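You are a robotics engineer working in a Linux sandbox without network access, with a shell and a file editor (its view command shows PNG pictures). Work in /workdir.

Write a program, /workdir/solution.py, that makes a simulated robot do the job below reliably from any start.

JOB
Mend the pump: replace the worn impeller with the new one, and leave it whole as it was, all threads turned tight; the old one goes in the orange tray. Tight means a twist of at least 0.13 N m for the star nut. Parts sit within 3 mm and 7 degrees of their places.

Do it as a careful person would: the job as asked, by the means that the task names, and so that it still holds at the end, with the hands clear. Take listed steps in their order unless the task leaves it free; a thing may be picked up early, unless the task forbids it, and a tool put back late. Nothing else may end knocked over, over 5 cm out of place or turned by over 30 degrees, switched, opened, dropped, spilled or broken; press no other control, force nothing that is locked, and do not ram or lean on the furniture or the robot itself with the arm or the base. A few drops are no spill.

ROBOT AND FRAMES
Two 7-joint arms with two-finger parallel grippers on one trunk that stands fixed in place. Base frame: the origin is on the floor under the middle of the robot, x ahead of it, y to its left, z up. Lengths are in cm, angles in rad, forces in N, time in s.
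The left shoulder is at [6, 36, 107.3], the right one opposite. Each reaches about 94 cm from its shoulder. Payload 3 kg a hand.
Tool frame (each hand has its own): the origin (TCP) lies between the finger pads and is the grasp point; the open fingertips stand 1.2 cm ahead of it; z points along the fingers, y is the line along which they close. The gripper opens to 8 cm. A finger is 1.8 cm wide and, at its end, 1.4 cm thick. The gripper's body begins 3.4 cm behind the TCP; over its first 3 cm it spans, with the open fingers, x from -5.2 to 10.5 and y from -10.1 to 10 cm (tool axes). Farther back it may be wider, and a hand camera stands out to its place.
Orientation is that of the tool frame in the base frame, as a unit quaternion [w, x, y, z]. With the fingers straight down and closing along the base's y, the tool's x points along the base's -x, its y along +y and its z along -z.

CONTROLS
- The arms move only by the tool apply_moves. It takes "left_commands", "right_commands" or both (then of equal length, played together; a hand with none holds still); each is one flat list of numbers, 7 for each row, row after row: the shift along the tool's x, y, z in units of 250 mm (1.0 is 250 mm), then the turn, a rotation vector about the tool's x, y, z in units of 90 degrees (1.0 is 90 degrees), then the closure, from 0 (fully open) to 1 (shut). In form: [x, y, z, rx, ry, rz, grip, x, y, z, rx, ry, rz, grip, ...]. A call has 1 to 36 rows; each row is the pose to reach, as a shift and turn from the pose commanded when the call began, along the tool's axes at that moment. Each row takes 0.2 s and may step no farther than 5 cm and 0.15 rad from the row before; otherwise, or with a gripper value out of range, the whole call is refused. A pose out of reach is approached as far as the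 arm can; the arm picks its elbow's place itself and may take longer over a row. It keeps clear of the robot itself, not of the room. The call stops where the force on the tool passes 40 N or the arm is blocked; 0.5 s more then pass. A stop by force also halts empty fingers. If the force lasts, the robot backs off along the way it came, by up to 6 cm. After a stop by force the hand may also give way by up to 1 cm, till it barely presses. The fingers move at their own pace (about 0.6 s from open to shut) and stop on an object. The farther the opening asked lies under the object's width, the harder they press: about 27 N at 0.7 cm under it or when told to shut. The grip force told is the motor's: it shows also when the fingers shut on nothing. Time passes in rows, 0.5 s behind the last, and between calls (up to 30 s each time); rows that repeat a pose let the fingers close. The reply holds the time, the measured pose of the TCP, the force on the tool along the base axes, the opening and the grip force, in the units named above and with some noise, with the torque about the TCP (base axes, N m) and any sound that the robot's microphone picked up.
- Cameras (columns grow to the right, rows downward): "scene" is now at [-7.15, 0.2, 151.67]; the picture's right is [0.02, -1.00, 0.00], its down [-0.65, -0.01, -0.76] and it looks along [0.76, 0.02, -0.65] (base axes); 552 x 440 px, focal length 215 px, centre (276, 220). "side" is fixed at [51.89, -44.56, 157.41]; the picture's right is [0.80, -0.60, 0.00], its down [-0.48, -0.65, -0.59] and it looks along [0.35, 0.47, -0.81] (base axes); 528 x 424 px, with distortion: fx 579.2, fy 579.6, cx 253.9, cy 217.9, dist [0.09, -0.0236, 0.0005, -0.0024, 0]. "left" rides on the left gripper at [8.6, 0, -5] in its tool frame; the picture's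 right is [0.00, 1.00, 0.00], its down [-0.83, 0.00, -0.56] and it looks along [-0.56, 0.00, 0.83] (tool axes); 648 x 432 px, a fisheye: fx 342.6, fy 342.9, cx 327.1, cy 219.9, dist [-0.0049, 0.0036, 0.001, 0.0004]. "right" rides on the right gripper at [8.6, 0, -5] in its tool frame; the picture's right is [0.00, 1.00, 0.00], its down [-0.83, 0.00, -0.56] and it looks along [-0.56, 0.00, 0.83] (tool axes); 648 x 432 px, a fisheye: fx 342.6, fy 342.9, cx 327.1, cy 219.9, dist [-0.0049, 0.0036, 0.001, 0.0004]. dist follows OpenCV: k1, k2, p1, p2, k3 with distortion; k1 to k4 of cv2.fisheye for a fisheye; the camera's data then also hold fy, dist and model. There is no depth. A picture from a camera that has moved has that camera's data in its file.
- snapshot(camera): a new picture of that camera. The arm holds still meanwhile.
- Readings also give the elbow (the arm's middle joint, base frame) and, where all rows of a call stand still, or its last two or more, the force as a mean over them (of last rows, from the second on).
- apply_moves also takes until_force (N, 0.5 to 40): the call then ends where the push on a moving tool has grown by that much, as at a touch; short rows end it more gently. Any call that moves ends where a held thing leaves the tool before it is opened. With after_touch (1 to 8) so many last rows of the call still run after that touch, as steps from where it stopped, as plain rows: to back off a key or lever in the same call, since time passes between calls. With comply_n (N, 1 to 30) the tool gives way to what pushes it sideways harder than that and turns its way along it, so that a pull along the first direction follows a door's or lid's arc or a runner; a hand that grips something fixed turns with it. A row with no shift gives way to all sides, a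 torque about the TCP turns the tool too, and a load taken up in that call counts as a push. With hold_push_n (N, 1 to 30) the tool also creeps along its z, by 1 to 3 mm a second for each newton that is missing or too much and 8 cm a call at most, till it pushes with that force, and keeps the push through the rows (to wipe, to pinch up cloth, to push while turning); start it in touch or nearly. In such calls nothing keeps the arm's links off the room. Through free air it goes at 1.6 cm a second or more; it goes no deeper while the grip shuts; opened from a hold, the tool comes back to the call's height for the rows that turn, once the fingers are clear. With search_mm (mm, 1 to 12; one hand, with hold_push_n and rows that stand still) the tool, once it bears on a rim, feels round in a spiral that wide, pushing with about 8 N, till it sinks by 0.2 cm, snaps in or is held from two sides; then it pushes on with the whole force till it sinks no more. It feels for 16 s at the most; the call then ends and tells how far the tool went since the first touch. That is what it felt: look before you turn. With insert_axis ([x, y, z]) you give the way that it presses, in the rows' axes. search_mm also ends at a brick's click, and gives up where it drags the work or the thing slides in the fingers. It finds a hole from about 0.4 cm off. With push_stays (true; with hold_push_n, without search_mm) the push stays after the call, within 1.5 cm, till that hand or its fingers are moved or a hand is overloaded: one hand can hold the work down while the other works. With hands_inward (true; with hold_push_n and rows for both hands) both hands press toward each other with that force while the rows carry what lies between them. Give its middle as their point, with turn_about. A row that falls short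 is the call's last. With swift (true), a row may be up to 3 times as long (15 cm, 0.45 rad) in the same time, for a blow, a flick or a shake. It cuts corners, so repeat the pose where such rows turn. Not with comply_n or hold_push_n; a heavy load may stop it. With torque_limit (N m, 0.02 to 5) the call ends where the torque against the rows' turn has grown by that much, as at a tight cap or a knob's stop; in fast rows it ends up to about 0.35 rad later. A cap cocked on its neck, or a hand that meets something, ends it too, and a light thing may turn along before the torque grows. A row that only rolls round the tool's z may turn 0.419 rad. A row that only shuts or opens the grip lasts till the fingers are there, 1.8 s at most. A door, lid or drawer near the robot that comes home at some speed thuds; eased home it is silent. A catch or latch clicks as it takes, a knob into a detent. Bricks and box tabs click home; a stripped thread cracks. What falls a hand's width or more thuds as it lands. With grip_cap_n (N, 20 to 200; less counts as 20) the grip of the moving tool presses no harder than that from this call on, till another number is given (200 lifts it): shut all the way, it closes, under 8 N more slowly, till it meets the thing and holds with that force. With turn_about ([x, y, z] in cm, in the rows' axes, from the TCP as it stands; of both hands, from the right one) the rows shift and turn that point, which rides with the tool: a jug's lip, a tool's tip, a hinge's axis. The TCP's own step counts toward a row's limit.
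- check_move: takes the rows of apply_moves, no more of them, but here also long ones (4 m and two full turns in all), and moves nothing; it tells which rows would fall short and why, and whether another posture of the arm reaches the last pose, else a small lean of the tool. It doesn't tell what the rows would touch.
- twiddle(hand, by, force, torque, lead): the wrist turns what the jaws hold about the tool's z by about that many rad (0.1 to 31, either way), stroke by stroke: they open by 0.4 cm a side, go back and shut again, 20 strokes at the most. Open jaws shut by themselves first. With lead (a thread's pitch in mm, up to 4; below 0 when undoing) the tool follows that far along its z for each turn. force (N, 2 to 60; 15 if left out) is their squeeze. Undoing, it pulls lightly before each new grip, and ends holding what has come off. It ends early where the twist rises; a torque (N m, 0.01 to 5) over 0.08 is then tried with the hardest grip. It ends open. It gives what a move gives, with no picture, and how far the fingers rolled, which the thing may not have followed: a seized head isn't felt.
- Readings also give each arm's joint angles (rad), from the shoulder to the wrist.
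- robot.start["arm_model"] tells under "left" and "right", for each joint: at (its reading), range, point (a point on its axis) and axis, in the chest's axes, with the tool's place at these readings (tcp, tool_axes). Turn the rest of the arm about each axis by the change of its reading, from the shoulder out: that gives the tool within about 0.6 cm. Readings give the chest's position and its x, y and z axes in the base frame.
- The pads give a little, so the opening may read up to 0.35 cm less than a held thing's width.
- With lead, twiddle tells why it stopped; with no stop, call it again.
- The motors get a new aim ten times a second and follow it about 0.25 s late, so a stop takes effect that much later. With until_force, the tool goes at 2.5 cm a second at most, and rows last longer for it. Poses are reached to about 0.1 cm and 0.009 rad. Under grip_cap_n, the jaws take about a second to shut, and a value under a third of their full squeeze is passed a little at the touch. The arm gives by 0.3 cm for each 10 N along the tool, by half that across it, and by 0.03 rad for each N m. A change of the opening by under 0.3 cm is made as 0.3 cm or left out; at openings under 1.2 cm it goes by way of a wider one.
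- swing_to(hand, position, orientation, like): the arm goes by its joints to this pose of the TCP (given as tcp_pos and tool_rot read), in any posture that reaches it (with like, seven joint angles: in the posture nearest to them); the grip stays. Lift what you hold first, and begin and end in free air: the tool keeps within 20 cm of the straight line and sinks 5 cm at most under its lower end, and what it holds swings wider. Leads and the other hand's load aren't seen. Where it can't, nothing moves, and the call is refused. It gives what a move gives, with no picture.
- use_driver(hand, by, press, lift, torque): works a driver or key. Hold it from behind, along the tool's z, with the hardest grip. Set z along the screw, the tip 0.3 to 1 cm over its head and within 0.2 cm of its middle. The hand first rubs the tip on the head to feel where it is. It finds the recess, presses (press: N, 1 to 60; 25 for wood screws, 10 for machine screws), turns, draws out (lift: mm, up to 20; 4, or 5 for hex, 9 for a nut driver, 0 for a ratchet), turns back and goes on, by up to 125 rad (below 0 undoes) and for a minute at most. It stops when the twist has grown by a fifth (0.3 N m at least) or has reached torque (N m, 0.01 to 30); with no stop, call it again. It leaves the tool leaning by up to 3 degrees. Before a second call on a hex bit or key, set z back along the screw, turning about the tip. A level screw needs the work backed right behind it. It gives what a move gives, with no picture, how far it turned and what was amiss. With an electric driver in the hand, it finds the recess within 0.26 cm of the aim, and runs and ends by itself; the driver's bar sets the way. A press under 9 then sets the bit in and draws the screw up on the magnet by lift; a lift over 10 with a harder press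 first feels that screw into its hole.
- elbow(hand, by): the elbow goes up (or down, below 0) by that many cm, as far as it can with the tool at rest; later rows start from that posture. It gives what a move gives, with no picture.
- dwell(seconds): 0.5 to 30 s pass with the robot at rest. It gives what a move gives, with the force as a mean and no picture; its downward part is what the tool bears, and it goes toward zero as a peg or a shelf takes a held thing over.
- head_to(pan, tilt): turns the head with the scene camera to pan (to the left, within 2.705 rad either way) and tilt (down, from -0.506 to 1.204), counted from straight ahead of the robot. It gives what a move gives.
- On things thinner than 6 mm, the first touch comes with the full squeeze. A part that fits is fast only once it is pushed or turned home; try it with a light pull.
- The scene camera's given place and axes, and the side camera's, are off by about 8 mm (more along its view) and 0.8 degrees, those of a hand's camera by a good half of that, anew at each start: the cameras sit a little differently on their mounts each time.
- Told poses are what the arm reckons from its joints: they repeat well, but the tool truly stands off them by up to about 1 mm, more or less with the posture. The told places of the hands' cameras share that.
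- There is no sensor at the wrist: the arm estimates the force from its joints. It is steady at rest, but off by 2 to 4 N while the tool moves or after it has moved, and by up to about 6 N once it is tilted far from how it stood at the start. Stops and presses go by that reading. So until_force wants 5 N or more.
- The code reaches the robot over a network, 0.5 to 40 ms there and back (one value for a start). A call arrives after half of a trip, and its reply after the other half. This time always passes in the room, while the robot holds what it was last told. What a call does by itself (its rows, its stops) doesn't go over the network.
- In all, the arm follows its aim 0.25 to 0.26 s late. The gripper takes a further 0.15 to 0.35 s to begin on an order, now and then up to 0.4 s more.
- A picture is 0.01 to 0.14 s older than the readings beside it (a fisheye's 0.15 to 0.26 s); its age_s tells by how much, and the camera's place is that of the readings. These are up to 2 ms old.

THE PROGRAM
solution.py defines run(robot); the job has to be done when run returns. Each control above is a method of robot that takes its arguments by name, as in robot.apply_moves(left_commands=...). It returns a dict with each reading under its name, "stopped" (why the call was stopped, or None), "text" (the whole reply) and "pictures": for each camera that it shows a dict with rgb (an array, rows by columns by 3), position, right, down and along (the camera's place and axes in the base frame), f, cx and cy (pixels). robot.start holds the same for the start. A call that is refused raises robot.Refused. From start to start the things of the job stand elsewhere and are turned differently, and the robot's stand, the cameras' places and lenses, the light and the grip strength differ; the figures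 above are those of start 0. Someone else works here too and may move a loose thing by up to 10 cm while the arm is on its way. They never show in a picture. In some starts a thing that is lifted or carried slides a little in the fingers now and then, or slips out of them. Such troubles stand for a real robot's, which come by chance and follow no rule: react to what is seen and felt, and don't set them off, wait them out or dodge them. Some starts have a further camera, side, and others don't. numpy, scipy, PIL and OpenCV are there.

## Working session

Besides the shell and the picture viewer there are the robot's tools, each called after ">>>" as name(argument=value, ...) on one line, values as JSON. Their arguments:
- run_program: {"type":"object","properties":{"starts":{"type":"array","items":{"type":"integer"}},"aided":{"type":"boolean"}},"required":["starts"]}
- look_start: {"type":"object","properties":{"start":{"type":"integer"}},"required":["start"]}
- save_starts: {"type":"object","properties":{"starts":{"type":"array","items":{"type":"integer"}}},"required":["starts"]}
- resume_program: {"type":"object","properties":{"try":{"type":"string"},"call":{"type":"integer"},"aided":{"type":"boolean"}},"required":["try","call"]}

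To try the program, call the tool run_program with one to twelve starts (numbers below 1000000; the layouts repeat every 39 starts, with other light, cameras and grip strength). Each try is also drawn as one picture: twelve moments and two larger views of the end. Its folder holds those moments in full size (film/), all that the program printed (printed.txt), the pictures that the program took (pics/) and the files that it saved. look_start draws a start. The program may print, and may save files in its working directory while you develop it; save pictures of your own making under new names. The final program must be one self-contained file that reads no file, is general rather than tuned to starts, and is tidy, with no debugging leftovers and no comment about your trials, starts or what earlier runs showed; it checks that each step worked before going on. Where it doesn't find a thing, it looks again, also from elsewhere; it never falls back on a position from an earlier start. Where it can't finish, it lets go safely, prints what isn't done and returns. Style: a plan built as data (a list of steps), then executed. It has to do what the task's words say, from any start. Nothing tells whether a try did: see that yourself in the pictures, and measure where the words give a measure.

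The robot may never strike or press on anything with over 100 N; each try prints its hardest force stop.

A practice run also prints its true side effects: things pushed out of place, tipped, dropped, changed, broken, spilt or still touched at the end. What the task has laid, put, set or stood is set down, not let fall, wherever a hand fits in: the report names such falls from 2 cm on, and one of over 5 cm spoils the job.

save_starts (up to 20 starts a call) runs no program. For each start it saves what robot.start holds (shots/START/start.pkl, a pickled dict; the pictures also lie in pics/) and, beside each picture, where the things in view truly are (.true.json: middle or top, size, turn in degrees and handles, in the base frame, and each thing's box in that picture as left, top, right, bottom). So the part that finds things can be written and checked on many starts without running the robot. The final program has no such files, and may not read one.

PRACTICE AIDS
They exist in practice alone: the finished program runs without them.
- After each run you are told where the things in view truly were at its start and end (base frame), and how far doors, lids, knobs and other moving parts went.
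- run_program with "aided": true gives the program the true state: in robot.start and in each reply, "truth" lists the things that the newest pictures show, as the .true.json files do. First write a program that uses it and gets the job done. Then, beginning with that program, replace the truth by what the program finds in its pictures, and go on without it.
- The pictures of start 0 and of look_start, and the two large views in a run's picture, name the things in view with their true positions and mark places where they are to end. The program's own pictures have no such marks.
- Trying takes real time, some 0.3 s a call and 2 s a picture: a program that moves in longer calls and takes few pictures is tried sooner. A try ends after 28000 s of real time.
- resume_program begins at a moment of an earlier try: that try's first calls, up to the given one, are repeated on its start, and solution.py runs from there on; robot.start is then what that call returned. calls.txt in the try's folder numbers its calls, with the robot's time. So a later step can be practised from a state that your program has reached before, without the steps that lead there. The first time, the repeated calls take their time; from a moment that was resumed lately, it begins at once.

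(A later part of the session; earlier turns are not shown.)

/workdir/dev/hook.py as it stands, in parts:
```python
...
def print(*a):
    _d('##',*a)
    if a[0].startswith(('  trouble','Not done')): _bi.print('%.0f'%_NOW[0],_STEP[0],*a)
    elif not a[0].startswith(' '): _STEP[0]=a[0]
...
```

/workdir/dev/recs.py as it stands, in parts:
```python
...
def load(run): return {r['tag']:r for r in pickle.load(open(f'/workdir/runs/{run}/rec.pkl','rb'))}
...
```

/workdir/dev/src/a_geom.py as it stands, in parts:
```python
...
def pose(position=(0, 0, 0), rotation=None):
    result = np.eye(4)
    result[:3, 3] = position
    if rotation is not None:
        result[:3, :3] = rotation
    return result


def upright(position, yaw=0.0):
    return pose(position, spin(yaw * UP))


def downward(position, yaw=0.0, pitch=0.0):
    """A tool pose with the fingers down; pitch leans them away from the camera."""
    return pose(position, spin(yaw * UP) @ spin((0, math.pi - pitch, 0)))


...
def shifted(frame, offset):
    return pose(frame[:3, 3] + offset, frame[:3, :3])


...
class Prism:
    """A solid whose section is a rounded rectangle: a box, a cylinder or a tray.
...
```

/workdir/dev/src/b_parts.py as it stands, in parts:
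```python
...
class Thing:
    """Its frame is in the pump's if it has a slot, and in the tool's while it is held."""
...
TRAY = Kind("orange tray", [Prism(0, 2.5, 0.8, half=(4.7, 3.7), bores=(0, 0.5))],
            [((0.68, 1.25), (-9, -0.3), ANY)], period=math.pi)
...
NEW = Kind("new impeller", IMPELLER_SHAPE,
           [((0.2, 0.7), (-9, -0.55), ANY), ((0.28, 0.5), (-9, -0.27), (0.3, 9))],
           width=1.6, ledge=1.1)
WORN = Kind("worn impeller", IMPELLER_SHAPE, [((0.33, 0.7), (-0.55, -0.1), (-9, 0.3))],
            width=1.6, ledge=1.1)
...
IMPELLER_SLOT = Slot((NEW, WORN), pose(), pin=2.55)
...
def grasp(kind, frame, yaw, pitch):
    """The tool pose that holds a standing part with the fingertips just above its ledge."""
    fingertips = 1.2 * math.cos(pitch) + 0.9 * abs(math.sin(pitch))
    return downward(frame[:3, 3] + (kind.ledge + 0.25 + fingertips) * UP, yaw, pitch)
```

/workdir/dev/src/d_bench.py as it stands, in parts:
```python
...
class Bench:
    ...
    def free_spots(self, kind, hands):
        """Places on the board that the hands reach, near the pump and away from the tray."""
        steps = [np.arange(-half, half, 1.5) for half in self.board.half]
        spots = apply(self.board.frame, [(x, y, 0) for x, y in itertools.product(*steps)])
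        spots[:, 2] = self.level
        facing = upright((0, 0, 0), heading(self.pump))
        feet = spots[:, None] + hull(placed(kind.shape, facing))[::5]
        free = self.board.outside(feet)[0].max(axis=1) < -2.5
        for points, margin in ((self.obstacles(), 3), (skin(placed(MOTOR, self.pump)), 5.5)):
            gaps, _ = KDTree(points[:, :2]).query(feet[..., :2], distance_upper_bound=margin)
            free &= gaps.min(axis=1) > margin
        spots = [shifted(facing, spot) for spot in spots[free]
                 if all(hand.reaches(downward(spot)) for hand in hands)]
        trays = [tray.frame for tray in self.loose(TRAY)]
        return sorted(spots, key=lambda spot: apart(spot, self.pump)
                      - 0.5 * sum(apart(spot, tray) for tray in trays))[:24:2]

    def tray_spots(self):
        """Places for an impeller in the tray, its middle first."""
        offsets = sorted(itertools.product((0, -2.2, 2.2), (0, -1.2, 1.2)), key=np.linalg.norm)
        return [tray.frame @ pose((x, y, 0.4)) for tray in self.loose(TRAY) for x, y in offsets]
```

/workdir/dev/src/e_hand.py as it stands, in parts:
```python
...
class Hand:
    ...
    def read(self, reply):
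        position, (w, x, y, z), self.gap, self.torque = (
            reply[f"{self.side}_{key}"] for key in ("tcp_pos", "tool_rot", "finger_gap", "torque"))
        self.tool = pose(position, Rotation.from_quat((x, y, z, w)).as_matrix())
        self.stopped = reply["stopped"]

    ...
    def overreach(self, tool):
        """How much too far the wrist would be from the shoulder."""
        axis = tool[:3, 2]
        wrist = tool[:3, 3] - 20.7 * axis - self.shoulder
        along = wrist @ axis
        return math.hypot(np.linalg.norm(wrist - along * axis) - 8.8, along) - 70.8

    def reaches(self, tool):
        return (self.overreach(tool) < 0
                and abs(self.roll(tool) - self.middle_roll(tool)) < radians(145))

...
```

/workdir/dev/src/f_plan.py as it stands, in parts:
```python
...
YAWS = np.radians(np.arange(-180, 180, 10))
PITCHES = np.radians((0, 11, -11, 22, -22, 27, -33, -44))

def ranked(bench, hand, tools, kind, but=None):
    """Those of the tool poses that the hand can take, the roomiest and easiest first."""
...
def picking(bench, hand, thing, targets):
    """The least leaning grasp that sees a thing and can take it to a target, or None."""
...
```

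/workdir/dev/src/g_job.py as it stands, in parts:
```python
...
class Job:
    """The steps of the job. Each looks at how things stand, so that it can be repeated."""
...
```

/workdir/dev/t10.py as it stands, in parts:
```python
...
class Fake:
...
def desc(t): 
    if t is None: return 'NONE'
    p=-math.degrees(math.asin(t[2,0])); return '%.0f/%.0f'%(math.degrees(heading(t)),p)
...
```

```bash
cd /workdir && cat dev/src/g_job.py; cat dev/hook.py; cat dev/build.sh; cat dev/t10.py
```

```text
# ------------------------------------------------------------------ the work

TIGHT = 0.2


class Job:
    """The steps of the job. Each looks at how things stand, so that it can be repeated."""

    def __init__(self, robot):
        self.robot = robot
        self.bench = Bench()
        self.hands = self.left, self.right = Hand(robot, "left"), Hand(robot, "right")

    # Getting about and looking.

    def travel(self, hand, goal, opening=None):
        start, end = route(self.bench, hand, goal)
        if opening is None or abs(opening - hand.opening) < 0.1:
            hand.move(start, end, goal)
            return
        if start[2, 3] > hand.tool[2, 3] + 0.1:
            hand.move(start)
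        hand.opening = opening
        hand.move(end, goal)
        hand.jaws(opening)

    def use(self, hand):
        """Get the other hand out of the way, and this one's camera ready."""
        for other in self.hands:
            if other is not hand and apart(other.tool, other.rest) > 2:
                self.travel(other, raised(other.tool, max(self.bench.level + 16 - other.tool[2, 3], 0)))
                self.travel(other, other.rest)
        if not hand.calibrated:
            self.calibrate(hand)

    def look(self, hand):
        """Take a picture and note what it shows of the loose things and of the hand's load."""
        view = hand.look()
        if hand.load:
            self.measure_load(hand, view)
            view = view.behind(placed(hand.load.kind.shape, hand.tool @ hand.load.frame), 8)
        self.bench.update(view, hand.load and hand.load.kind)
        return view

    def measure_load(self, hand, view):
        load = hand.load

        def moved(x):
            return pose(x[:3], spin(x[3:])) @ load.frame

        x, (share,) = fit([Sighting(view, load.kind.shape)],
                          lambda x: [invert(view.camera) @ hand.tool @ moved(x)],
                          (0.15, 0.05, 0.03, 0.003, 0.01, 0.03), slide=14)
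        hand.firm = hand.firm and share > 0.3 and abs(x[0]) < 0.2
        if hand.firm:
            load.frame = moved(x)

    def approach(self, hand, choose, height, seen=lambda view: None, opening=None):
        """Hover over the tool pose that choose gives, until a look from there bears it out."""
        tool = choose()
        for _ in range(4):
            if tool is None:
                raise Trouble("the hand has no way to get there")
            self.travel(hand, raised(tool, height), opening)
            seen(self.look(hand))
            tool, before = choose(), tool
            if tool is not None and apart(tool, before) < 0.7 and np.allclose(
                    tool[:3, :3], before[:3, :3], atol=0.25):
                hand.move(raised(tool, height))
                return tool
        raise Trouble("things keep changing")

    def overview(self, hand, offset=(0, 0), yaw=0.0, height=31):
        return hand.within_reach(downward(
            apply(self.bench.board.frame, (offset[0] - 2.5, offset[1], height)), yaw))

    def round_the_pump(self, hand):
        """Tool poses that show the pump from three sides."""
        above = self.bench.pump[:3, 3] + 9.3 * UP
        middle = hand.middle_roll(self.bench.pump)
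        return [hand.within_reach(downward(above, middle + hand.outward * radians(turn))
                                  @ pose((0, aside, 0)))
                for turn, aside in ((95, -2.5), (-5, 3.5), (-105, -2.5))]

    # Finding things.

    def find_board(self):
        views = [View(self.robot.start["pictures"][name]) for name in ("left", "right", "scene")]
        pans = [0.0, 0.5, -0.5]
        while views or pans:
            if not views:
                self.robot.head_to(pan=pans.pop(0), tilt=0.7)
                views = [View(self.robot.snapshot(camera="scene")["pictures"]["scene"])]
            self.bench.board = find_board(views.pop(0), self.bench.level)
            if self.bench.board:
                self.right.move(self.right.rest)
                return
        raise Trouble("the job board is not to be seen")

    def find_pump(self):
        bench, hand = self.bench, self.left
        for offset in ((0, 0), (-4, 10), (-4, -10)):
            hand.move(self.overview(hand, offset))
            view = hand.look()
            bench.board = find_board(view, bench.level) or bench.board
            if bench.find_pump(copy.copy(view)):
                bench.update(view)
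                return
        bench.pump = None
        raise Trouble("the pump is not to be seen")

    def touch_board(self):
        """Feel the board's height with the shut fingers."""
        bench, hand = self.bench, self.left
        tool = self.approach(hand, lambda: placing(
            bench, hand, Thing(KEEPER, invert(grasp(KEEPER, pose(), 0, 0))),
            bench.free_spots(KEEPER, [hand])), 6, opening=0)
        if hand.feel(raised(tool, -5), 0.4) < 0.3:
            raise Trouble("the fingers do not meet the board")
        touch = hand.tool
        hand.move(raised(touch, 0.6))
        if hand.feel(raised(touch, -0.8), 0.1) < 0.3:
            raise Trouble("the fingers do not meet the board again")
        rise = hand.tool[2, 3] - 1.2 - bench.level
        bench.level += rise
        bench.pump = raised(bench.pump, rise)
        for thing in bench.things:
            thing.frame = raised(thing.frame, 0 if thing.slot else rise)

    def calibrate(self, hand):
        """Find how the hand's camera sits on its mount, and with the first hand the pump's pose."""
        bench, sightings = self.bench, []
        for tool in self.round_the_pump(hand)[::-1] + [self.overview(hand)]:
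            self.travel(hand, tool, opening=8)
            sightings.append(Sighting(hand.look(), bench.pump_shape()))
        mount, pump = np.eye(4), bench.pump
        unsure = 0.03 if self.left.calibrated else 1.0
        spread = [0.4] * 3 + [0.01] * 3 + [unsure, unsure, 0.05 * unsure] + [0.03] * 3 * len(sightings)

        def moved(x):
            return nudged(mount, x[:6]), turned(shifted(pump, (x[6], x[7], 0)), x[8])

        def frames(x):
            camera, frame = moved(x)
            return [invert(sighting.view.told @ camera) @ shifted(frame, slack)
                    for sighting, slack in zip(sightings, x[9:].reshape(-1, 3))]

        for slide in (35, 8):
            x, shares = fit(sightings, frames, spread, slide)
            mount, pump = moved(x)
        if np.mean(shares) < 0.52:
            raise Trouble("the pictures of the pump do not agree")
        hand.mount, hand.calibrated, bench.pump = mount, True, pump

    def take_stock(self):
        """Look from one place after another until every thing is accounted for."""
        bench, hand = self.bench, self.left
        self.use(hand)
        lookouts = [self.overview(hand), *self.round_the_pump(hand)]
        lookouts += [self.overview(hand, (x, y), radians(yaw), 18)
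                     for x, y, yaw in ((2, 18, 0), (8, 8, -150), (8, -8, -150), (2, -16, 0))]
        for tool in lookouts:
            self.travel(hand, tool, opening=8)
            view = self.look(hand)
            for slot, kind in itertools.product(SLOTS, bench.missing()):
                if kind in slot.kinds and kind in bench.missing() and not bench.in_slot(slot) \
                        and tool[2, 3] < bench.level + 15:
                    bench.things += filter(None, [bench.in_its_slot(view, kind, slot)])
            if not bench.missing():
                return
        raise Trouble(f"the {bench.missing()[0].name} is not to be seen")

    def find(self, kind):
        """The loose thing of a kind that is nearest to the pump."""
        if not self.bench.loose(kind):
            raise Trouble(f"the {kind.name} is not on the board")
        return min(self.bench.loose(kind), key=lambda thing: apart(thing.frame, self.bench.pump))

    # Handling parts.

    def pick(self, hand, thing, targets):
        """Grasp a thing in a way that suits the targets, and lift it clear."""
        bench, kind = self.bench, thing.kind
        self.use(hand)
        tool = self.approach(hand, lambda: picking(bench, hand, thing, targets), HOVER,
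                             lambda view: bench.locate(view, thing), kind.width + PLAY)
        if hand.feel(tool, 0.5, force=8) > 0.25:
            raise Trouble(f"the fingers met something above the {kind.name}")
        hand.move(tool)
        hand.jaws(0)
        if not hand.holds(kind):
            raise Trouble(f"the fingers missed the {kind.name}")
        frame = invert(hand.tool) @ bench.where(thing)
        frame[1, 3] = 0
        if thing.slot and hand.feel(raised(hand.tool, thing.slot.pin + 0.8), 0.3, force=14) > 0.4:
            raise Trouble(f"the {kind.name} does not come off")
        bench.things.remove(thing)
        hand.load, hand.firm = Thing(kind, frame), True
        hand.move(raised(hand.tool, 0 if thing.slot else 1.5))

    def fetch(self, thing, targets):
        """Pick a thing up with a hand that can take it to a target, by way of the other if need be."""
        bench = self.bench
        for handed_on in (False, True):
            for hand in self.hands:
                if picking(bench, hand, thing, targets) is not None:
                    self.pick(hand, thing, targets)
                    return hand
            spots = bench.free_spots(thing.kind, self.hands)
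            able = [hand for hand in self.hands if picking(bench, hand, thing, spots) is not None]
            if handed_on or not able:
                raise Trouble(f"neither hand can take the {thing.kind.name} there")
            self.pick(able[0], thing, spots)
            thing = self.set_down(able[0], lambda: bench.free_spots(thing.kind, self.hands))

    def let_go(self, hand, thing):
        """Open the fingers round what they hold, which is now this thing, and look at it."""
        hand.load = None
        self.bench.things.append(thing)
        hand.jaws(thing.kind.width + PLAY)
        hand.move(raised(hand.tool, HOVER))
        self.bench.locate(self.look(hand), thing)
        return thing

    def set_down(self, hand, spots, seen=lambda view: None):
        """Stand the hand's load on the best of the places that spots gives."""
        bench, load = self.bench, hand.load
        tool = self.approach(hand, lambda: placing(bench, hand, load, spots()), 3, seen)
        if hand.feel(raised(tool, 0.5), 0.5) < 0.15:
            hand.feel(raised(tool, -1), 0.15)
        if abs(hand.tool[2, 3] - tool[2, 3]) > 0.9:
            raise Trouble(f"the {load.kind.name} does not come to stand")
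        frame = hand.tool @ load.frame
        return self.let_go(hand, Thing(load.kind, upright((*frame[:2, 3], bench.floor(frame)),
                                                         heading(frame))))

    def park(self, hand):
        kind = hand.load.kind
        self.set_down(hand, lambda: self.bench.free_spots(kind, [hand]))

    def insert(self, hand, slot):
        """Slide the hand's load onto its shaft or studs."""
        bench, load = self.bench, hand.load
        for _ in range(3):
            tool = self.approach(hand, lambda: placing(bench, hand, load, [bench.pump @ slot.seat]),
                                 slot.pin + 1, bench.refit_pump)
            if not hand.firm:
                raise Trouble(f"the {load.kind.name} has slid in the fingers")
            home = raised(tool, slot.thread)
            hand.feel(raised(home, -0.4), 0.2)
            if hand.tool[2, 3] > home[2, 3] + 0.12:
                hand.play([(np.eye(4), 0)] * 2, hold_push_n=slot.push, search_mm=4,
                          insert_axis=(-UP @ hand.tool[:3, :3]).tolist())
            if hand.tool[2, 3] < home[2, 3] + 0.22:
                return self.let_go(hand, Thing(load.kind, raised(slot.seat, slot.thread), slot))
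        raise Trouble(f"the {load.kind.name} does not go on")

    def reach_nut(self, nut, way):
        """Bring the open fingers round a nut on its stud; gives that pose and the stroke."""
        bench, hand = self.bench, self.left
        self.use(hand)
        self.approach(hand, lambda: stroke(bench, hand, nut, way)[0], HOVER,
                      lambda view: bench.locate(view, nut), NUT.width + PLAY)
        tool, angle = stroke(bench, hand, nut, way)
        hand.jaws(STROKE_OPENING)
        hand.move(raised(tool, 2.5))
        if hand.feel(tool, 0.4, force=8) > 0.25:
            raise Trouble("the fingers met something above the nut")
        return tool, angle

    def spin_nut(self, tool, angle, turns, **options):
        """Turn the nut between the fingers stroke by stroke; False if that was stopped."""
        hand = self.left
        for _ in range(math.ceil(turns * math.tau / abs(3 * angle))):
            hand.move(tool)
            steps = hand.turn(angle, 4)
            rows = [(step, 1.2) for step in steps] + [(step, STROKE_OPENING) for step in steps[::-1]]
            if not hand.play(rows * 3, swift=True, **options):
                hand.jaws(STROKE_OPENING)
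                return False
        return True

    # The steps.

    def unscrew(self, nut):
        tool, angle = self.reach_nut(nut, 1)
        on_thread = nut.frame[2, 3] - nut.slot.seat[2, 3] < nut.slot.thread / 2
        turns = nut.slot.thread / THREAD_PITCH + 0.6 if on_thread else 2
        if not self.spin_nut(tool, angle, turns):
            raise Trouble(f"the nut does not turn: {self.left.stopped}")
        nut.frame = raised(nut.slot.seat, nut.slot.thread)

    def take_off(self, slot):
        thing = self.bench.in_slot(slot)
        if thing:
            if slot.thread:
                self.unscrew(thing)
            self.park(self.fetch(thing, self.bench.free_spots(thing.kind, [self.left])))

    def discard(self):
        bench = self.bench
        worn = next((thing for thing in bench.things if thing.kind is WORN), None) or self.find(WORN)
        tray = self.find(TRAY)
        if worn.slot or bench.floor(worn.frame) == bench.level:
            def see_tray(view):
                bench.locate(view, tray)

            worn = self.set_down(self.fetch(worn, bench.tray_spots()), bench.tray_spots, see_tray)
        if bench.floor(worn.frame) == bench.level:
            raise Trouble("the worn impeller is not in the tray")

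    def put_on(self, slot):
        bench = self.bench

        def is_on(thing):
            return thing and thing.frame[2, 3] - slot.seat[2, 3] < slot.thread + 0.25

        thing = bench.in_slot(slot)
        if not is_on(thing):
            thing = thing or self.find(slot.kinds[0])
            if not is_on(self.insert(self.fetch(thing, [bench.pump @ slot.seat]), slot)):
                raise Trouble(f"the {thing.kind.name} is not home")

    def screw_on(self, slot):
        """Put a nut on its stud and run it down until it bears on the housing."""
        self.put_on(slot)
        nut = self.bench.in_slot(slot)
        tool, angle = self.reach_nut(nut, -1)
        if self.spin_nut(tool, angle, slot.thread / THREAD_PITCH + 4, torque_limit=0.3):
            raise Trouble("the nut does not come to bear")
        nut.frame = slot.seat
        self.left.move(raised(self.left.tool, HOVER))
        self.bench.locate(self.look(self.left), nut)
        if nut.frame[2, 3] - slot.seat[2, 3] > slot.thread / 2:
            raise Trouble("the nut has not gone down")

    def tighten(self, slot):
        """Turn a nut by short strokes until it holds the twist that makes it tight."""
        hand = self.left
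        if not self.bench.in_slot(slot):
            self.screw_on(slot)
        tool, angle = self.reach_nut(self.bench.in_slot(slot), -1)
        for attempt in range(8):
            hand.move(turned(tool, angle * (0.1 + 0.15 * (attempt % 3))))
            hand.jaws(0)
            hand.play([(step, 0) for step in hand.turn(radians(-20), 8)[1:]])
            held = hand.twist()
            hand.jaws(STROKE_OPENING)
            twist = held - hand.twist()
            if twist >= TIGHT:
                print(f"  it holds a twist of {twist:.2f} N m")
                return
            if twist < TIGHT / 4:
                self.spin_nut(tool, angle, 0.5, torque_limit=0.3)
        raise Trouble("the nut does not come tight")

    def check(self):
        """See that the housing and the nuts sit home, and the worn impeller is in the tray."""
        bench, hand = self.bench, self.left
        self.take_stock()
        self.discard()
        self.use(hand)
        self.travel(hand, self.round_the_pump(hand)[0], opening=8)
        view = self.look(hand)
        for slot in (HOUSING_SLOT, *NUT_SLOTS):
            thing = bench.in_slot(slot)
            if not thing:
                raise Trouble(f"the {slot.kinds[0].name} is not on the pump")
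            bench.locate(view, thing)

    def free_hands(self):
        """Open fingers that squeeze something in place, and set down what is carried."""
        for hand in self.hands:
            if hand.load:
                self.park(hand)
            elif hand.gap > hand.opening + 0.3:
                hand.jaws(hand.gap + 0.5)

    def recover(self):
        self.free_hands()
        if self.left.calibrated:
            self.take_stock()

    def withdraw(self):
        self.free_hands()
        for hand in self.hands:
            if self.bench.pump is not None:
                self.travel(hand, raised(hand.tool, max(self.bench.level + 16 - hand.tool[2, 3], 0)))
            hand.move(hand.rest)


# ------------------------------------------------------------------ the plan

ATTEMPTS = 5
NUTS = list(enumerate(NUT_SLOTS, 1))
PLAN = [
    ("find the job board", Job.find_board),
    ("find the pump", Job.find_pump),
    ("feel the board's height", Job.touch_board),
    ("find the loose things", Job.take_stock),
    *[(f"take off star nut {number}", Job.take_off, slot) for number, slot in NUTS],
    ("take off the housing", Job.take_off, HOUSING_SLOT),
    ("pull off the keeper", Job.take_off, KEEPER_SLOT),
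    ("put the worn impeller in the tray", Job.discard),
    ("put on the new impeller", Job.put_on, IMPELLER_SLOT),
    ("press on the keeper", Job.put_on, KEEPER_SLOT),
    ("put on the housing", Job.put_on, HOUSING_SLOT),
    *[(f"screw on star nut {number}", Job.screw_on, slot) for number, slot in NUTS],
    *[(f"tighten star nut {number}", Job.tighten, slot) for number, slot in NUTS],
    ("check the work", Job.check),
]


def attempt(robot, action, *arguments):
    """Run an action; True if it went without trouble."""
    try:
        action(*arguments)
        return True
    except (Trouble, robot.Refused) as trouble:
        print(f"  trouble: {trouble}")
        return False


def run(robot):
    job = Job(robot)
    for index, (title, step, *arguments) in enumerate(PLAN):
        print(title)
        for _ in range(ATTEMPTS):
            if attempt(robot, step, job, *arguments):
                break
            attempt(robot, job.recover)
        else:
            print("Not done:", "; ".join(title for title, *_ in PLAN[index:]))
            break
    attempt(robot, job.withdraw)


# ======================================================================= DEV HOOK
import pickle as _pk, time as _tm, traceback as _tb, builtins as _bi, sys as _sy
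cv2.setNumThreads(1)
_LOG=[]; _NOW=[0.0]; _PIC=[0]; _TRUTH=[[]]; _T0=_tm.time()
_dbg=open('debug.txt','w')
def _d(*a): _bi.print('%7.1f'%_NOW[0],*a,file=_dbg); _dbg.flush()
def print(*a):
    _d('##',*a)
    if a[0].startswith(('  trouble','Not done')): _bi.print('%.0f'%_NOW[0],_STEP[0],*a)
    elif not a[0].startswith(' '): _STEP[0]=a[0]
_STEP=['']
def _r(x,n=2): return np.round(np.asarray(x,float),n).tolist()
class _Spy:
    def __init__(s,robot): s._r=robot; s.start=robot.start; s.Refused=robot.Refused
    def __getattr__(s,name):
        f=getattr(s._r,name)
        def g(**kw):
            r=f(**kw); e=dict(name=name,truth=r.get('truth'),t=r.get('time_s',_NOW[0]),step=_STEP[0]); _NOW[0]=e['t']
            if r.get('truth'): _TRUTH[0]=r['truth']
            for k in r:
                if k.endswith(('tcp_pos','tool_rot','finger_gap','_force','torque','angles')): e[k]=r[k]
            if name=='snapshot':
                e['pic']=dict(r['pictures'][kw['camera']]); _d('pic',len(_LOG)+1)
                e['pic']['rgb']=cv2.imencode('.png',e['pic']['rgb'])[1]; e['state']=_state()
            if name=='apply_moves':
                h='left' if 'left_commands' in kw else 'right'; R=Rotation.from_quat(np.roll(r[h+'_tool_rot'],-1)).as_matrix()
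                heard=[l for l in r['text'].split('\n') if l.startswith('heard')]
                _d('  %d %s n%d'%(len(_LOG)+1,h[0],len(kw[h+'_commands'])//7),_r(r[h+'_tcp_pos']),'yaw %.0f lean %.0f'%(math.degrees(heading(R)),math.degrees(math.acos(min(1,-R[2,2])))),'gap',r[h+'_finger_gap'],'F',_r(r[h+'_force'],1),{k:v for k,v in kw.items() if not k.endswith(('commands','axis'))} or '',r['stopped'] or '',*heard)
                e['stopped']=r['stopped']; e['heard']=heard
            _LOG.append(e); return r
        return g
_JOB=[None]
def _state():
    j=_JOB[0]; b=j.bench
    th=lambda t: t and (t.kind.name,t.frame.copy(),SLOTS.index(t.slot) if t.slot else None)
    return dict(level=b.level,pump=b.pump,board=b.board and (b.board.frame,b.board.half),things=[th(t) for t in b.things],
                hands=[dict(tool=h.tool,gap=h.gap,opening=h.opening,mount=h.mount,cal=h.calibrated,load=th(h.load),firm=h.firm) for h in j.hands])
_init=Job.__init__
def _ji(self,robot): _init(self,robot); _JOB[0]=self
Job.__init__=_ji
_fit=fit
def fit(sightings,frames,spread,slide=0):
    x,sh=_fit(sightings,frames,spread,slide)
    f=_sy._getframe(1); who=f.f_code.co_name
    if who=='fit_standing': who=f.f_back.f_code.co_name
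    _d('    fit',who,_r(x[:9],3),_r(sh)); return x,sh
_upd=Bench.update; _LAST=['']
def _u(self,*a,**k):
    _upd(self,*a,**k); s=' '.join('%s(%.0f,%.0f)'%(t.kind.name[:4],*t.frame[:2,3]) for t in self.things if not t.slot)
    if s!=_LAST[0]: _d('    things',s)
    _LAST[0]=s
Bench.update=_u
_run=run
def run(robot):
    try: _run(_Spy(robot))
    except Exception: _bi.print(_tb.format_exc()[-900:]); _d(_tb.format_exc())
    finally:
        _pk.dump(dict(log=_LOG,start={k:v for k,v in robot.start.items() if k!='pictures'},state=_state()),open('log.pkl','wb'))
        _bi.print('end t=%.0f real=%.0f cpu=%.0f'%(_NOW[0],_tm.time()-_T0,_tm.process_time()))
#!/bin/bash
cd /workdir; cat dev/src/*.py > solution.py; [ "$1" = clean ] || cat dev/hook.py >> solution.py; [ -n "$2" ] && cat $2 >> solution.py; python3 -m py_compile solution.py && wc -l solution.py
exec(open('/workdir/dev/vt.py').read().split('def mkview')[0])
L=pickle.load(open('/workdir/dev/layouts.pkl','rb'))
class Fake:
    def __init__(s,st): s.start=st
def desc(t): 
    if t is None: return 'NONE'
    p=-math.degrees(math.asin(t[2,0])); return '%.0f/%.0f'%(math.degrees(heading(t)),p)
for s in map(int,sys.argv[1:]) if sys.argv[1:] else range(39):
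    t0=time.time()
    st=pickle.load(open(f'/workdir/shots/{s}/start.pkl','rb')); j=Job(Fake(st)); b=j.bench; h=j.left; l=L[s]
    b.level=75.1; b.pump=pose((*l['c'],79.7)); b.board=Prism(-1,0,half=(14.7,32.7),frame=pose((l['c'][0]-2.5,l['c'][1],75.1)))
    b.things=[Thing(sl.kinds[-1],sl.seat,sl) for sl in SLOTS]+[Thing(NEW,pose((*l['new'],75.1))),Thing(TRAY,upright((*l['tray'],75.1),radians(l['tyaw'])))]
    out=[]; h.tool=j.overview(h); j.right.tool=j.right.rest
    def go(h,t):
        a,e=route(b,h,t); bad=sum(h.overreach(q)>0.7 for q in h.line(a,e,2)); h.tool=t
        if bad: out.append('UNREACH%d'%bad)
    def carry(th,targets,slot=None):
        for hh in j.hands:
            t=picking(b,hh,th,targets)
            if t is not None: break
        else:
            out.append('relay'); sp=b.free_spots(th.kind,j.hands)
            if not sp or not th.slot: out.append('RELAY'); b.things.remove(th); return
            carry(th,sp); return carry(b.things[-1],targets,slot)
        go(hh,raised(t,4)); ld=Thing(th.kind,invert(t)@b.where(th)); b.things.remove(th); hh.load=ld; hh.tool=raised(t,th.slot.pin+.8 if th.slot else 1.5)
        p=placing(b,hh,ld,targets); go(hh,raised(p,slot.pin+1 if slot else 3)); hh.load=None; hh.tool=raised(p,4)
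        b.things.append(Thing(th.kind,slot.seat,slot) if slot else Thing(th.kind,p@ld.frame)); out.append(('R' if hh is j.right else '')+desc(t)+'>'+desc(p).split('/')[0])
    for sl in NUT_SLOTS:
        t,a=stroke(b,h,b.in_slot(sl),1); out.append('[%s %.0f]'%(desc(t),math.degrees(a))); go(h,raised(t,4)); carry(b.in_slot(sl),b.free_spots(NUT,[h]))
    for sl in (HOUSING_SLOT,KEEPER_SLOT): carry(b.in_slot(sl),b.free_spots(b.in_slot(sl).kind,[h]))
    sp=[(t.frame[:2,3]-l['c']).round().astype(int).tolist() for t in b.things[-5:]]
    out.append('T'); carry(b.in_slot(IMPELLER_SLOT),b.tray_spots()); out.append('|')
    for sl in SLOTS if "RELAY" not in out else []: carry(j.find(sl.kinds[0]),[b.pump@sl.seat],sl)
    print(s,' '.join(out),'%.0fs'%(time.time()-t0))
    if s in(0,25): print(sp)
```

```bash
cd /workdir && dev/build.sh && cat > dev/t12.py <<'EOF'
exec(open('/workdir/dev/t10.py').read().split('for s in map')[0])
s=int(sys.argv[1])
st=pickle.load(open(f'/workdir/shots/{s}/start.pkl','rb')); j=Job(Fake(st)); b=j.bench; h=j.left; l=L[s]
print(l, j.left.shoulder, j.right.shoulder)
b.level=75.1; b.pump=pose((*l['c'],79.7)); b.board=Prism(-1,0,half=(14.7,32.7),frame=pose((l['c'][0]-2.5,l['c'][1],75.1)))
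b.things=[Thing(WORN,pose(),IMPELLER_SLOT)]+[Thing(NEW,pose((*l['new'],75.1))),Thing(TRAY,upright((*l['tray'],75.1),radians(l['tyaw'])))]
j.left.tool=j.left.rest; j.right.tool=j.right.rest
sp=b.free_spots(WORN,j.hands); print([np.round(x[:2,3],1).tolist() for x in sp])
for hh in j.hands:
    print(hh.side,'direct',desc(picking(b,hh,b.things[0],b.tray_spots())))
    print(hh.side,'to spots',desc(picking(b,hh,b.things[0],sp)))
    for p in PITCHES:
        print('  pitch %.0f'%math.degrees(p), [ '%.1f'%min(hh.overreach(grasp(WORN,t,y,p)) for y in YAWS) for t in b.tray_spots()], [len(ranked(b,hh,[grasp(WORN,t,y,p) for y in YAWS],WORN)) for t in b.tray_spots()])
EOF
python3 dev/t12.py 12; python3 - <<'EOF'
import pickle
L=pickle.load(open('/workdir/dev/layouts.pkl','rb'))
for s in range(39):
    l=L[s]; print(s,[round(v,1) for v in l['c']],[round(v,1) for v in l['tray']],round(l['tyaw']),[round(v,1) for v in l['new']])
EOF
```

```text
1426 solution.py
{'c': array([82., 11.]), 'new': array([71.5, -1.2]), 'tray': array([87.1, -4.4]), 'tyaw': 10.0} [  6.0244  35.9976 107.3   ] [  5.9956 -36.0024 107.3   ]
[]
left direct NONE
left to spots NONE
  pitch 0 ['11.4', '12.1', '10.7', '9.7', '13.2', '10.4', '9.0', '13.9', '12.5'] [0, 0, 0, 0, 0, 0, 0, 0, 0]
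  pitch 11 ['7.9', '8.6', '7.2', '6.2', '9.7', '6.9', '5.4', '10.4', '9.0'] [0, 0, 0, 0, 0, 0, 0, 0, 0]
  pitch -11 ['7.9', '8.6', '7.2', '6.2', '9.7', '6.9', '5.4', '10.4', '9.0'] [0, 0, 0, 0, 0, 0, 0, 0, 0]
  pitch 22 ['5.0', '5.7', '4.3', '3.3', '6.8', '4.0', '2.6', '7.5', '6.1'] [0, 0, 0, 0, 0, 0, 0, 0, 0]
  pitch -22 ['5.0', '5.7', '4.3', '3.3', '6.8', '4.0', '2.6', '7.5', '6.1'] [0, 0, 0, 0, 0, 0, 0, 0, 0]
  pitch 27 ['4.0', '4.7', '3.3', '2.3', '5.7', '3.0', '1.5', '6.4', '5.1'] [0, 0, 0, 0, 0, 0, 0, 0, 0]
  pitch -33 ['3.0', '3.7', '2.3', '1.3', '4.7', '2.0', '0.6', '5.4', '4.1'] [0, 0, 0, 0, 0, 0, 0, 0, 0]
  pitch -44 ['1.9', '2.6', '1.3', '0.2', '3.7', '0.9', '-0.4', '4.3', '3.0'] [0, 0, 0, 0, 0, 0, 1, 0, 0]
right direct NONE
right to spots NONE
  pitch 0 ['7.9', '7.7', '8.2', '5.8', '10.1', '5.5', '6.0', '9.8', '10.3'] [0, 0, 0, 0, 0, 0, 0, 0, 0]
  pitch 11 ['4.4', '4.2', '4.6', '2.3', '6.5', '2.0', '2.5', '6.3', '6.8'] [0, 0, 0, 0, 0, 0, 0, 0, 0]
  pitch -11 ['4.4', '4.2', '4.6', '2.3', '6.5', '2.0', '2.5', '6.3', '6.8'] [0, 0, 0, 0, 0, 0, 0, 0, 0]
  pitch 22 ['1.5', '1.3', '1.8', '-0.6', '3.7', '-0.8', '-0.3', '3.4', '3.9'] [0, 0, 0, 5, 0, 6, 4, 0, 0]
  pitch -22 ['1.5', '1.3', '1.8', '-0.6', '3.7', '-0.8', '-0.3', '3.4', '3.9'] [0, 0, 0, 4, 0, 4, 3, 0, 0]
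  pitch 27 ['0.5', '0.3', '0.7', '-1.6', '2.6', '-1.8', '-1.4', '2.4', '2.9'] [0, 0, 0, 8, 0, 9, 7, 0, 0]
  pitch -33 ['-0.5', '-0.7', '-0.2', '-2.6', '1.6', '-2.8', '-2.3', '1.4', '1.9'] [4, 4, 3, 6, 0, 6, 5, 0, 0]
  pitch -44 ['-1.5', '-1.7', '-1.2', '-3.5', '0.6', '-3.7', '-3.3', '0.4', '0.8'] [3, 3, 2, 6, 0, 7, 5, 0, 0]
0 [np.float64(77.0), np.float64(1.0)] [np.float64(81.5), np.float64(-18.5)] -90 [np.float64(79.4), np.float64(12.8)]
1 [np.float64(77.0), np.float64(16.0)] [np.float64(83.2), np.float64(3.1)] -97 [np.float64(67.6), np.float64(-1.9)]
2 [np.float64(77.0), np.float64(11.0)] [np.float64(81.7), np.float64(-4.3)] -55 [np.float64(67.3), np.float64(-1.2)]
3 [np.float64(82.0), np.float64(11.0)] [np.float64(85.8), np.float64(-1.5)] -67 [np.float64(68.7), np.float64(10.6)]
4 [np.float64(77.0), np.float64(11.0)] [np.float64(82.8), np.float64(-3.3)] 45 [np.float64(68.0), np.float64(-3.1)]
5 [np.float64(82.0), np.float64(21.0)] [np.float64(87.3), np.float64(6.3)] -127 [np.float64(68.6), np.float64(12.3)]
6 [np.float64(77.0), np.float64(11.0)] [np.float64(82.0), np.float64(-2.1)] -103 [np.float64(68.1), np.float64(-1.9)]
7 [np.float64(77.0), np.float64(11.0)] [np.float64(81.5), np.float64(-8.5)] -90 [np.float64(71.2), np.float64(2.3)]
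8 [np.float64(77.0), np.float64(11.0)] [np.float64(81.5), np.float64(-8.5)] -90 [np.float64(69.6), np.float64(-9.4)]
9 [np.float64(77.0), np.float64(16.0)] [np.float64(83.1), np.float64(3.6)] -19 [np.float64(70.0), np.float64(-4.3)]
10 [np.float64(77.0), np.float64(11.0)] [np.float64(83.1), np.float64(-3.4)] 141 [np.float64(63.1), np.float64(4.9)]
11 [np.float64(77.0), np.float64(6.0)] [np.float64(81.5), np.float64(-13.5)] -90 [np.float64(73.4), np.float64(17.1)]
12 [np.float64(82.0), np.float64(11.0)] [np.float64(87.1), np.float64(-4.4)] 10 [np.float64(71.5), np.float64(-1.2)]
13 [np.float64(77.0), np.float64(11.0)] [np.float64(80.8), np.float64(-1.5)] -65 [np.float64(63.1), np.float64(-4.2)]
14 [np.float64(77.0), np.float64(6.0)] [np.float64(81.5), np.float64(-13.5)] -90 [np.float64(63.4), np.float64(1.3)]
15 [np.float64(77.0), np.float64(16.0)] [np.float64(80.6), np.float64(1.1)] 97 [np.float64(66.6), np.float64(5.1)]
16 [np.float64(77.0), np.float64(11.0)] [np.float64(81.5), np.float64(-8.5)] -90 [np.float64(76.4), np.float64(3.0)]
17 [np.float64(82.0), np.float64(11.0)] [np.float64(87.7), np.float64(0.6)] -3 [np.float64(69.7), np.float64(-8.3)]
18 [np.float64(77.0), np.float64(1.0)] [np.float64(83.0), np.float64(-14.0)] 132 [np.float64(71.6), np.float64(-18.8)]
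19 [np.float64(77.0), np.float64(11.0)] [np.float64(80.6), np.float64(-1.5)] 177 [np.float64(67.5), np.float64(-8.1)]
20 [np.float64(77.0), np.float64(11.0)] [np.float64(82.1), np.float64(-4.8)] -112 [np.float64(69.6), np.float64(-8.5)]
21 [np.float64(77.0), np.float64(1.0)] [np.float64(80.6), np.float64(-12.6)] 39 [np.float64(63.5), np.float64(-7.9)]
22 [np.float64(77.0), np.float64(6.0)] [np.float64(83.4), np.float64(-6.5)] 75 [np.float64(71.9), np.float64(-9.1)]
23 [np.float64(82.0), np.float64(16.0)] [np.float64(88.4), np.float64(4.5)] 91 [np.float64(78.5), np.float64(2.9)]
24 [np.float64(77.0), np.float64(11.0)] [np.float64(81.5), np.float64(-8.5)] -90 [np.float64(62.9), np.float64(7.5)]
25 [np.float64(82.0), np.float64(11.0)] [np.float64(86.5), np.float64(-8.5)] -90 [np.float64(69.8), np.float64(-6.1)]
26 [np.float64(77.0), np.float64(1.0)] [np.float64(80.6), np.float64(-14.4)] -81 [np.float64(68.2), np.float64(-18.1)]
27 [np.float64(82.0), np.float64(16.0)] [np.float64(86.3), np.float64(3.1)] -101 [np.float64(68.9), np.float64(-2.0)]
28 [np.float64(77.0), np.float64(1.0)] [np.float64(80.8), np.float64(-15.3)] -108 [np.float64(71.9), np.float64(13.1)]
29 [np.float64(77.0), np.float64(11.0)] [np.float64(81.5), np.float64(-8.5)] -90 [np.float64(65.2), np.float64(-5.3)]
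30 [np.float64(77.0), np.float64(1.0)] [np.float64(81.5), np.float64(-18.5)] -90 [np.float64(76.7), np.float64(10.5)]
31 [np.float64(77.0), np.float64(16.0)] [np.float64(84.2), np.float64(4.3)] 83 [np.float64(68.6), np.float64(-2.2)]
32 [np.float64(77.0), np.float64(11.0)] [np.float64(83.7), np.float64(-2.0)] 161 [np.float64(71.0), np.float64(2.6)]
33 [np.float64(82.0), np.float64(16.0)] [np.float64(85.7), np.float64(-0.1)] 158 [np.float64(69.3), np.float64(8.8)]
34 [np.float64(77.0), np.float64(11.0)] [np.float64(81.5), np.float64(-8.5)] -90 [np.float64(72.1), np.float64(-7.1)]
35 [np.float64(77.0), np.float64(1.0)] [np.float64(81.5), np.float64(-18.5)] -90 [np.float64(68.2), np.float64(-11.0)]
36 [np.float64(77.0), np.float64(6.0)] [np.float64(81.5), np.float64(-13.5)] -90 [np.float64(68.5), np.float64(17.2)]
37 [np.float64(77.0), np.float64(6.0)] [np.float64(81.5), np.float64(-13.5)] -90 [np.float64(68.6), np.float64(-7.8)]
38 [np.float64(77.0), np.float64(21.0)] [np.float64(81.5), np.float64(1.5)] -90 [np.float64(74.6), np.float64(11.4)]
```

```bash
cd /workdir && python3 - <<'EOF'
import re
p='dev/src/d_bench.py'; s=open(p).read()
s=s.replace('''        spots = [shifted(facing, spot) for spot in spots[free]
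                 if all(hand.reaches(downward(spot)) for hand in hands)]
''','''        by_leaning = 3.0 * (len(hands) - 1)
        spots = [shifted(facing, spot) for spot in spots[free]
                 if all(hand.overreach(downward(spot)) < by_leaning for hand in hands)]
''')
open(p,'w').write(s)
EOF
dev/build.sh; timeout 560 python3 dev/t10.py 12 25 17 23 0 18 26 3
```

```text
1427 solution.py
12 [-168/0 96] -100/0>-60 [-96/0 96] -30/0>-20 [-48/27 84] -10/22>-10 -0/11>-0 -20/11>-20 T relay -0/11>-30 -140/-44>150 | -30/11>-0 -20/11>-20 -10/11>-10 -50/0>30 -20/0>-30 -20/22>-10 13s
25 [-168/0 96] -100/0>-60 [-96/0 96] -30/0>-20 [-48/27 84] -10/22>-30 -0/11>-0 -20/11>-40 T relay -0/11>10 R20/22>20 | -30/11>-0 10/11>-20 -10/11>-10 -50/0>30 -20/0>-30 -10/22>-10 13s
[[-1, 11], [-7, 11], [-2, 15], [-8, 20], [-11, 8]]
17 [-168/0 96] -100/0>-50 [-96/0 96] -30/0>-10 [-48/27 84] -10/22>-10 -0/11>-0 -20/11>-20 T -120/-33>160 | -40/11>0 -20/11>-20 -10/11>-10 -40/0>30 -10/0>-30 -20/22>-10 11s
23 [-168/0 96] -100/0>-50 [-96/0 96] -30/0>-10 [-48/22 96] -20/11>-20 -0/0>-0 -10/0>-20 T -110/-33>170 | -50/11>-0 -20/0>-20 -0/0>-0 -40/0>30 -10/0>-30 -20/11>-20 10s
0 [-168/0 96] -100/0>-40 [-96/0 96] -30/0>-30 [-48/27 84] -20/11>-30 -0/0>-0 -20/0>-20 T R-0/11>10 | -0/0>-0 -20/0>-20 -10/0>-10 -40/0>30 -20/0>-30 -20/11>-20 10s
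[[-4, 11], [-10, 9], [-5, 15], [2, 21], [-13, 5]]
18 [-168/0 96] -100/0>-50 [-96/0 96] -30/0>-70 [-48/27 84] -20/11>-20 -0/0>-0 -20/0>-20 T R-0/11>10 | -40/27>-50 -30/0>-30 -20/0>-20 -40/0>30 30/0>-30 -20/11>-20 10s
26 [-168/0 96] -100/0>-60 [-96/0 96] -30/0>-20 [-48/27 84] -20/11>-40 -0/0>-0 -20/0>-50 T R-0/11>10 | -40/11>0 10/0>-20 -20/0>-20 -50/0>-100 -20/0>-30 -50/11>-20 10s
3 [-168/0 96] -100/0>-60 [-96/0 96] -30/0>-20 [-48/27 84] -10/22>-10 -0/11>-0 -20/11>-10 T -120/-33>150 | -30/11>-0 -10/11>-20 -10/11>-10 -50/0>30 -20/0>-30 -20/22>-10 11s
```

```bash
cd /workdir && sed -i 's/27, -33, -44))/27, -33))/' dev/src/f_plan.py && dev/build.sh && (python3 dev/t10.py $(seq 0 2 38) > /tmp/a.txt & python3 dev/t10.py $(seq 1 2 38) > /tmp/b.txt; wait); cat /tmp/a.txt /tmp/b.txt | grep -v '^\[\[' | sort -n | sed 's/\[[^T]*T/ T/' 
```

```text
1427 solution.py
0  T R-0/11>10 | -0/0>-0 -20/0>-20 -10/0>-10 -40/0>30 -20/0>-30 -20/11>-20 7s
1  T -0/11>-20 | -30/0>0 -10/0>-10 -0/0>-0 -40/0>30 30/0>-30 -10/0>-10 6s
2  T -60/22>-20 | -20/0>-0 -10/0>-20 -10/0>-10 -50/0>30 20/0>-30 -20/0>-20 6s
3  T -120/-33>150 | -30/11>-0 -10/11>-20 -10/11>-10 -50/0>30 -20/0>-30 -20/22>-10 7s
4  T -60/22>-30 | -30/0>0 -20/0>-20 -10/0>-10 -40/0>30 30/0>-30 -20/0>-20 7s
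5  T -60/22>-20 | -20/0>-0 -10/0>-10 -0/0>-0 -50/0>30 -20/0>-30 -10/11>-10 5s
6  T -60/22>-30 | -10/0>-0 -10/0>-20 -10/0>-10 -50/0>30 20/0>-30 -20/0>-20 5s
7  T -60/22>-30 | 10/0>0 -10/0>-20 -10/0>-10 -50/0>30 20/0>-30 -20/0>-20 5s
8  T -60/22>-30 | -30/0>0 -10/0>-20 -10/0>-10 -50/0>30 20/0>-30 -20/0>-20 7s
9  T -0/11>-30 | -30/0>0 -10/0>-10 -0/0>-0 -40/0>30 30/0>-30 -10/0>-10 6s
10  T -60/22>-20 | -30/0>0 -20/0>-20 -10/0>-10 -40/0>30 30/0>-30 -20/0>-20 10s
11  T R-0/11>10 | -20/0>-0 -20/0>-20 -10/0>-10 -70/0>-100 -20/0>-30 -20/11>-20 11s
12  T relay -0/11>-30 R20/22>20 | -30/11>-0 -20/11>-20 -10/11>-10 -50/0>30 -20/0>-30 -20/22>-10 12s
13  T -0/11>-30 | -30/0>0 -10/0>-20 -10/0>-10 -50/0>30 20/0>-30 -20/0>-20 10s
14  T R-0/11>10 | -30/0>0 -20/0>-20 -10/0>-10 -50/0>-100 -80/0>-30 -20/11>-20 9s
15  T -0/11>-20 | -20/0>-0 -10/0>-10 -0/0>-0 -50/0>30 20/0>-30 -20/0>-20 8s
16  T -50/27>-40 | -60/0>0 -10/0>-20 -10/0>-10 -50/0>30 20/0>-30 -20/0>-20 5s
17  T -120/-33>160 | -40/11>0 -20/11>-20 -10/11>-10 -40/0>30 -10/0>-30 -20/22>-10 7s
18  T R-0/11>10 | -40/27>-50 -30/0>-30 -20/0>-20 -40/0>30 30/0>-30 -20/11>-20 8s
19  T -0/11>-30 | -30/0>0 -10/0>-20 -10/0>-10 -50/0>30 20/0>-30 -20/0>-20 6s
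20  T -60/22>-30 | -30/0>0 -10/0>-20 -10/0>-10 -50/0>30 20/0>-30 -20/0>-20 9s
21  T -120/-33>150 | -40/0>-0 10/0>-20 -20/0>-20 -50/0>-100 -20/0>-30 -50/11>-20 10s
22  T -110/-33>170 | -50/11>-0 -20/0>-20 -10/0>-10 -40/0>30 30/0>-30 -20/11>-20 9s
23  T -110/-33>170 | -50/11>-0 -20/0>-20 -0/0>-0 -40/0>30 -10/0>-30 -20/11>-20 10s
24  T -50/27>-40 | -30/0>0 -10/0>-20 -10/0>-10 -50/0>30 20/0>-30 -20/0>-20 6s
25  T relay -0/11>10 R20/22>20 | -30/11>-0 10/11>-20 -10/11>-10 -50/0>30 -20/0>-30 -10/22>-10 9s
26  T R-0/11>10 | -40/11>0 10/0>-20 -20/0>-20 -50/0>-100 -20/0>-30 -50/11>-20 10s
27  T -50/27>-30 | -30/0>0 -10/0>-10 -0/0>-0 -50/0>30 -20/0>-30 -10/11>-10 11s
28  T R-0/11>10 | -20/0>-0 -20/0>-20 -10/0>-10 -60/0>-100 -30/0>-30 -20/11>-20 8s
29  T -50/27>-40 | -40/0>-0 -10/0>-20 -10/0>-10 -50/0>30 20/0>-30 -20/0>-20 6s
30  T R-0/11>10 | -60/0>0 10/0>-20 -20/0>-20 -20/0>30 -20/0>-30 -20/11>-20 6s
31  T -60/22>0 | -30/0>0 -10/0>-10 -0/0>-0 -40/0>30 30/0>-30 -10/0>-10 6s
32  T -60/22>-20 | -0/0>-0 -20/0>-20 -10/0>-10 -40/0>30 30/0>-30 -20/0>-20 6s
33  T -60/22>-30 | -30/0>0 10/0>-10 -0/0>-0 -50/0>30 -20/0>-30 -20/11>-20 6s
34  T -60/22>-30 | -30/0>0 -10/0>-20 -10/0>-10 -50/0>30 20/0>-30 -20/0>-20 6s
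35  T R-0/11>10 | -60/0>0 10/0>-20 -20/0>-20 -50/0>-100 -20/0>-30 -50/11>-20 6s
36  T R-0/11>10 | -20/0>-0 -20/0>-20 -10/0>-10 -50/0>30 10/0>-30 -20/11>-20 6s
37  T R-0/11>10 | -30/0>0 -20/0>-20 -10/0>-10 -50/0>-100 -20/0>-30 -60/11>-20 6s
38  T -0/11>-20 | -40/0>-0 -0/0>-10 -0/0>-0 -50/0>30 20/0>-30 -20/0>-10 6s
```

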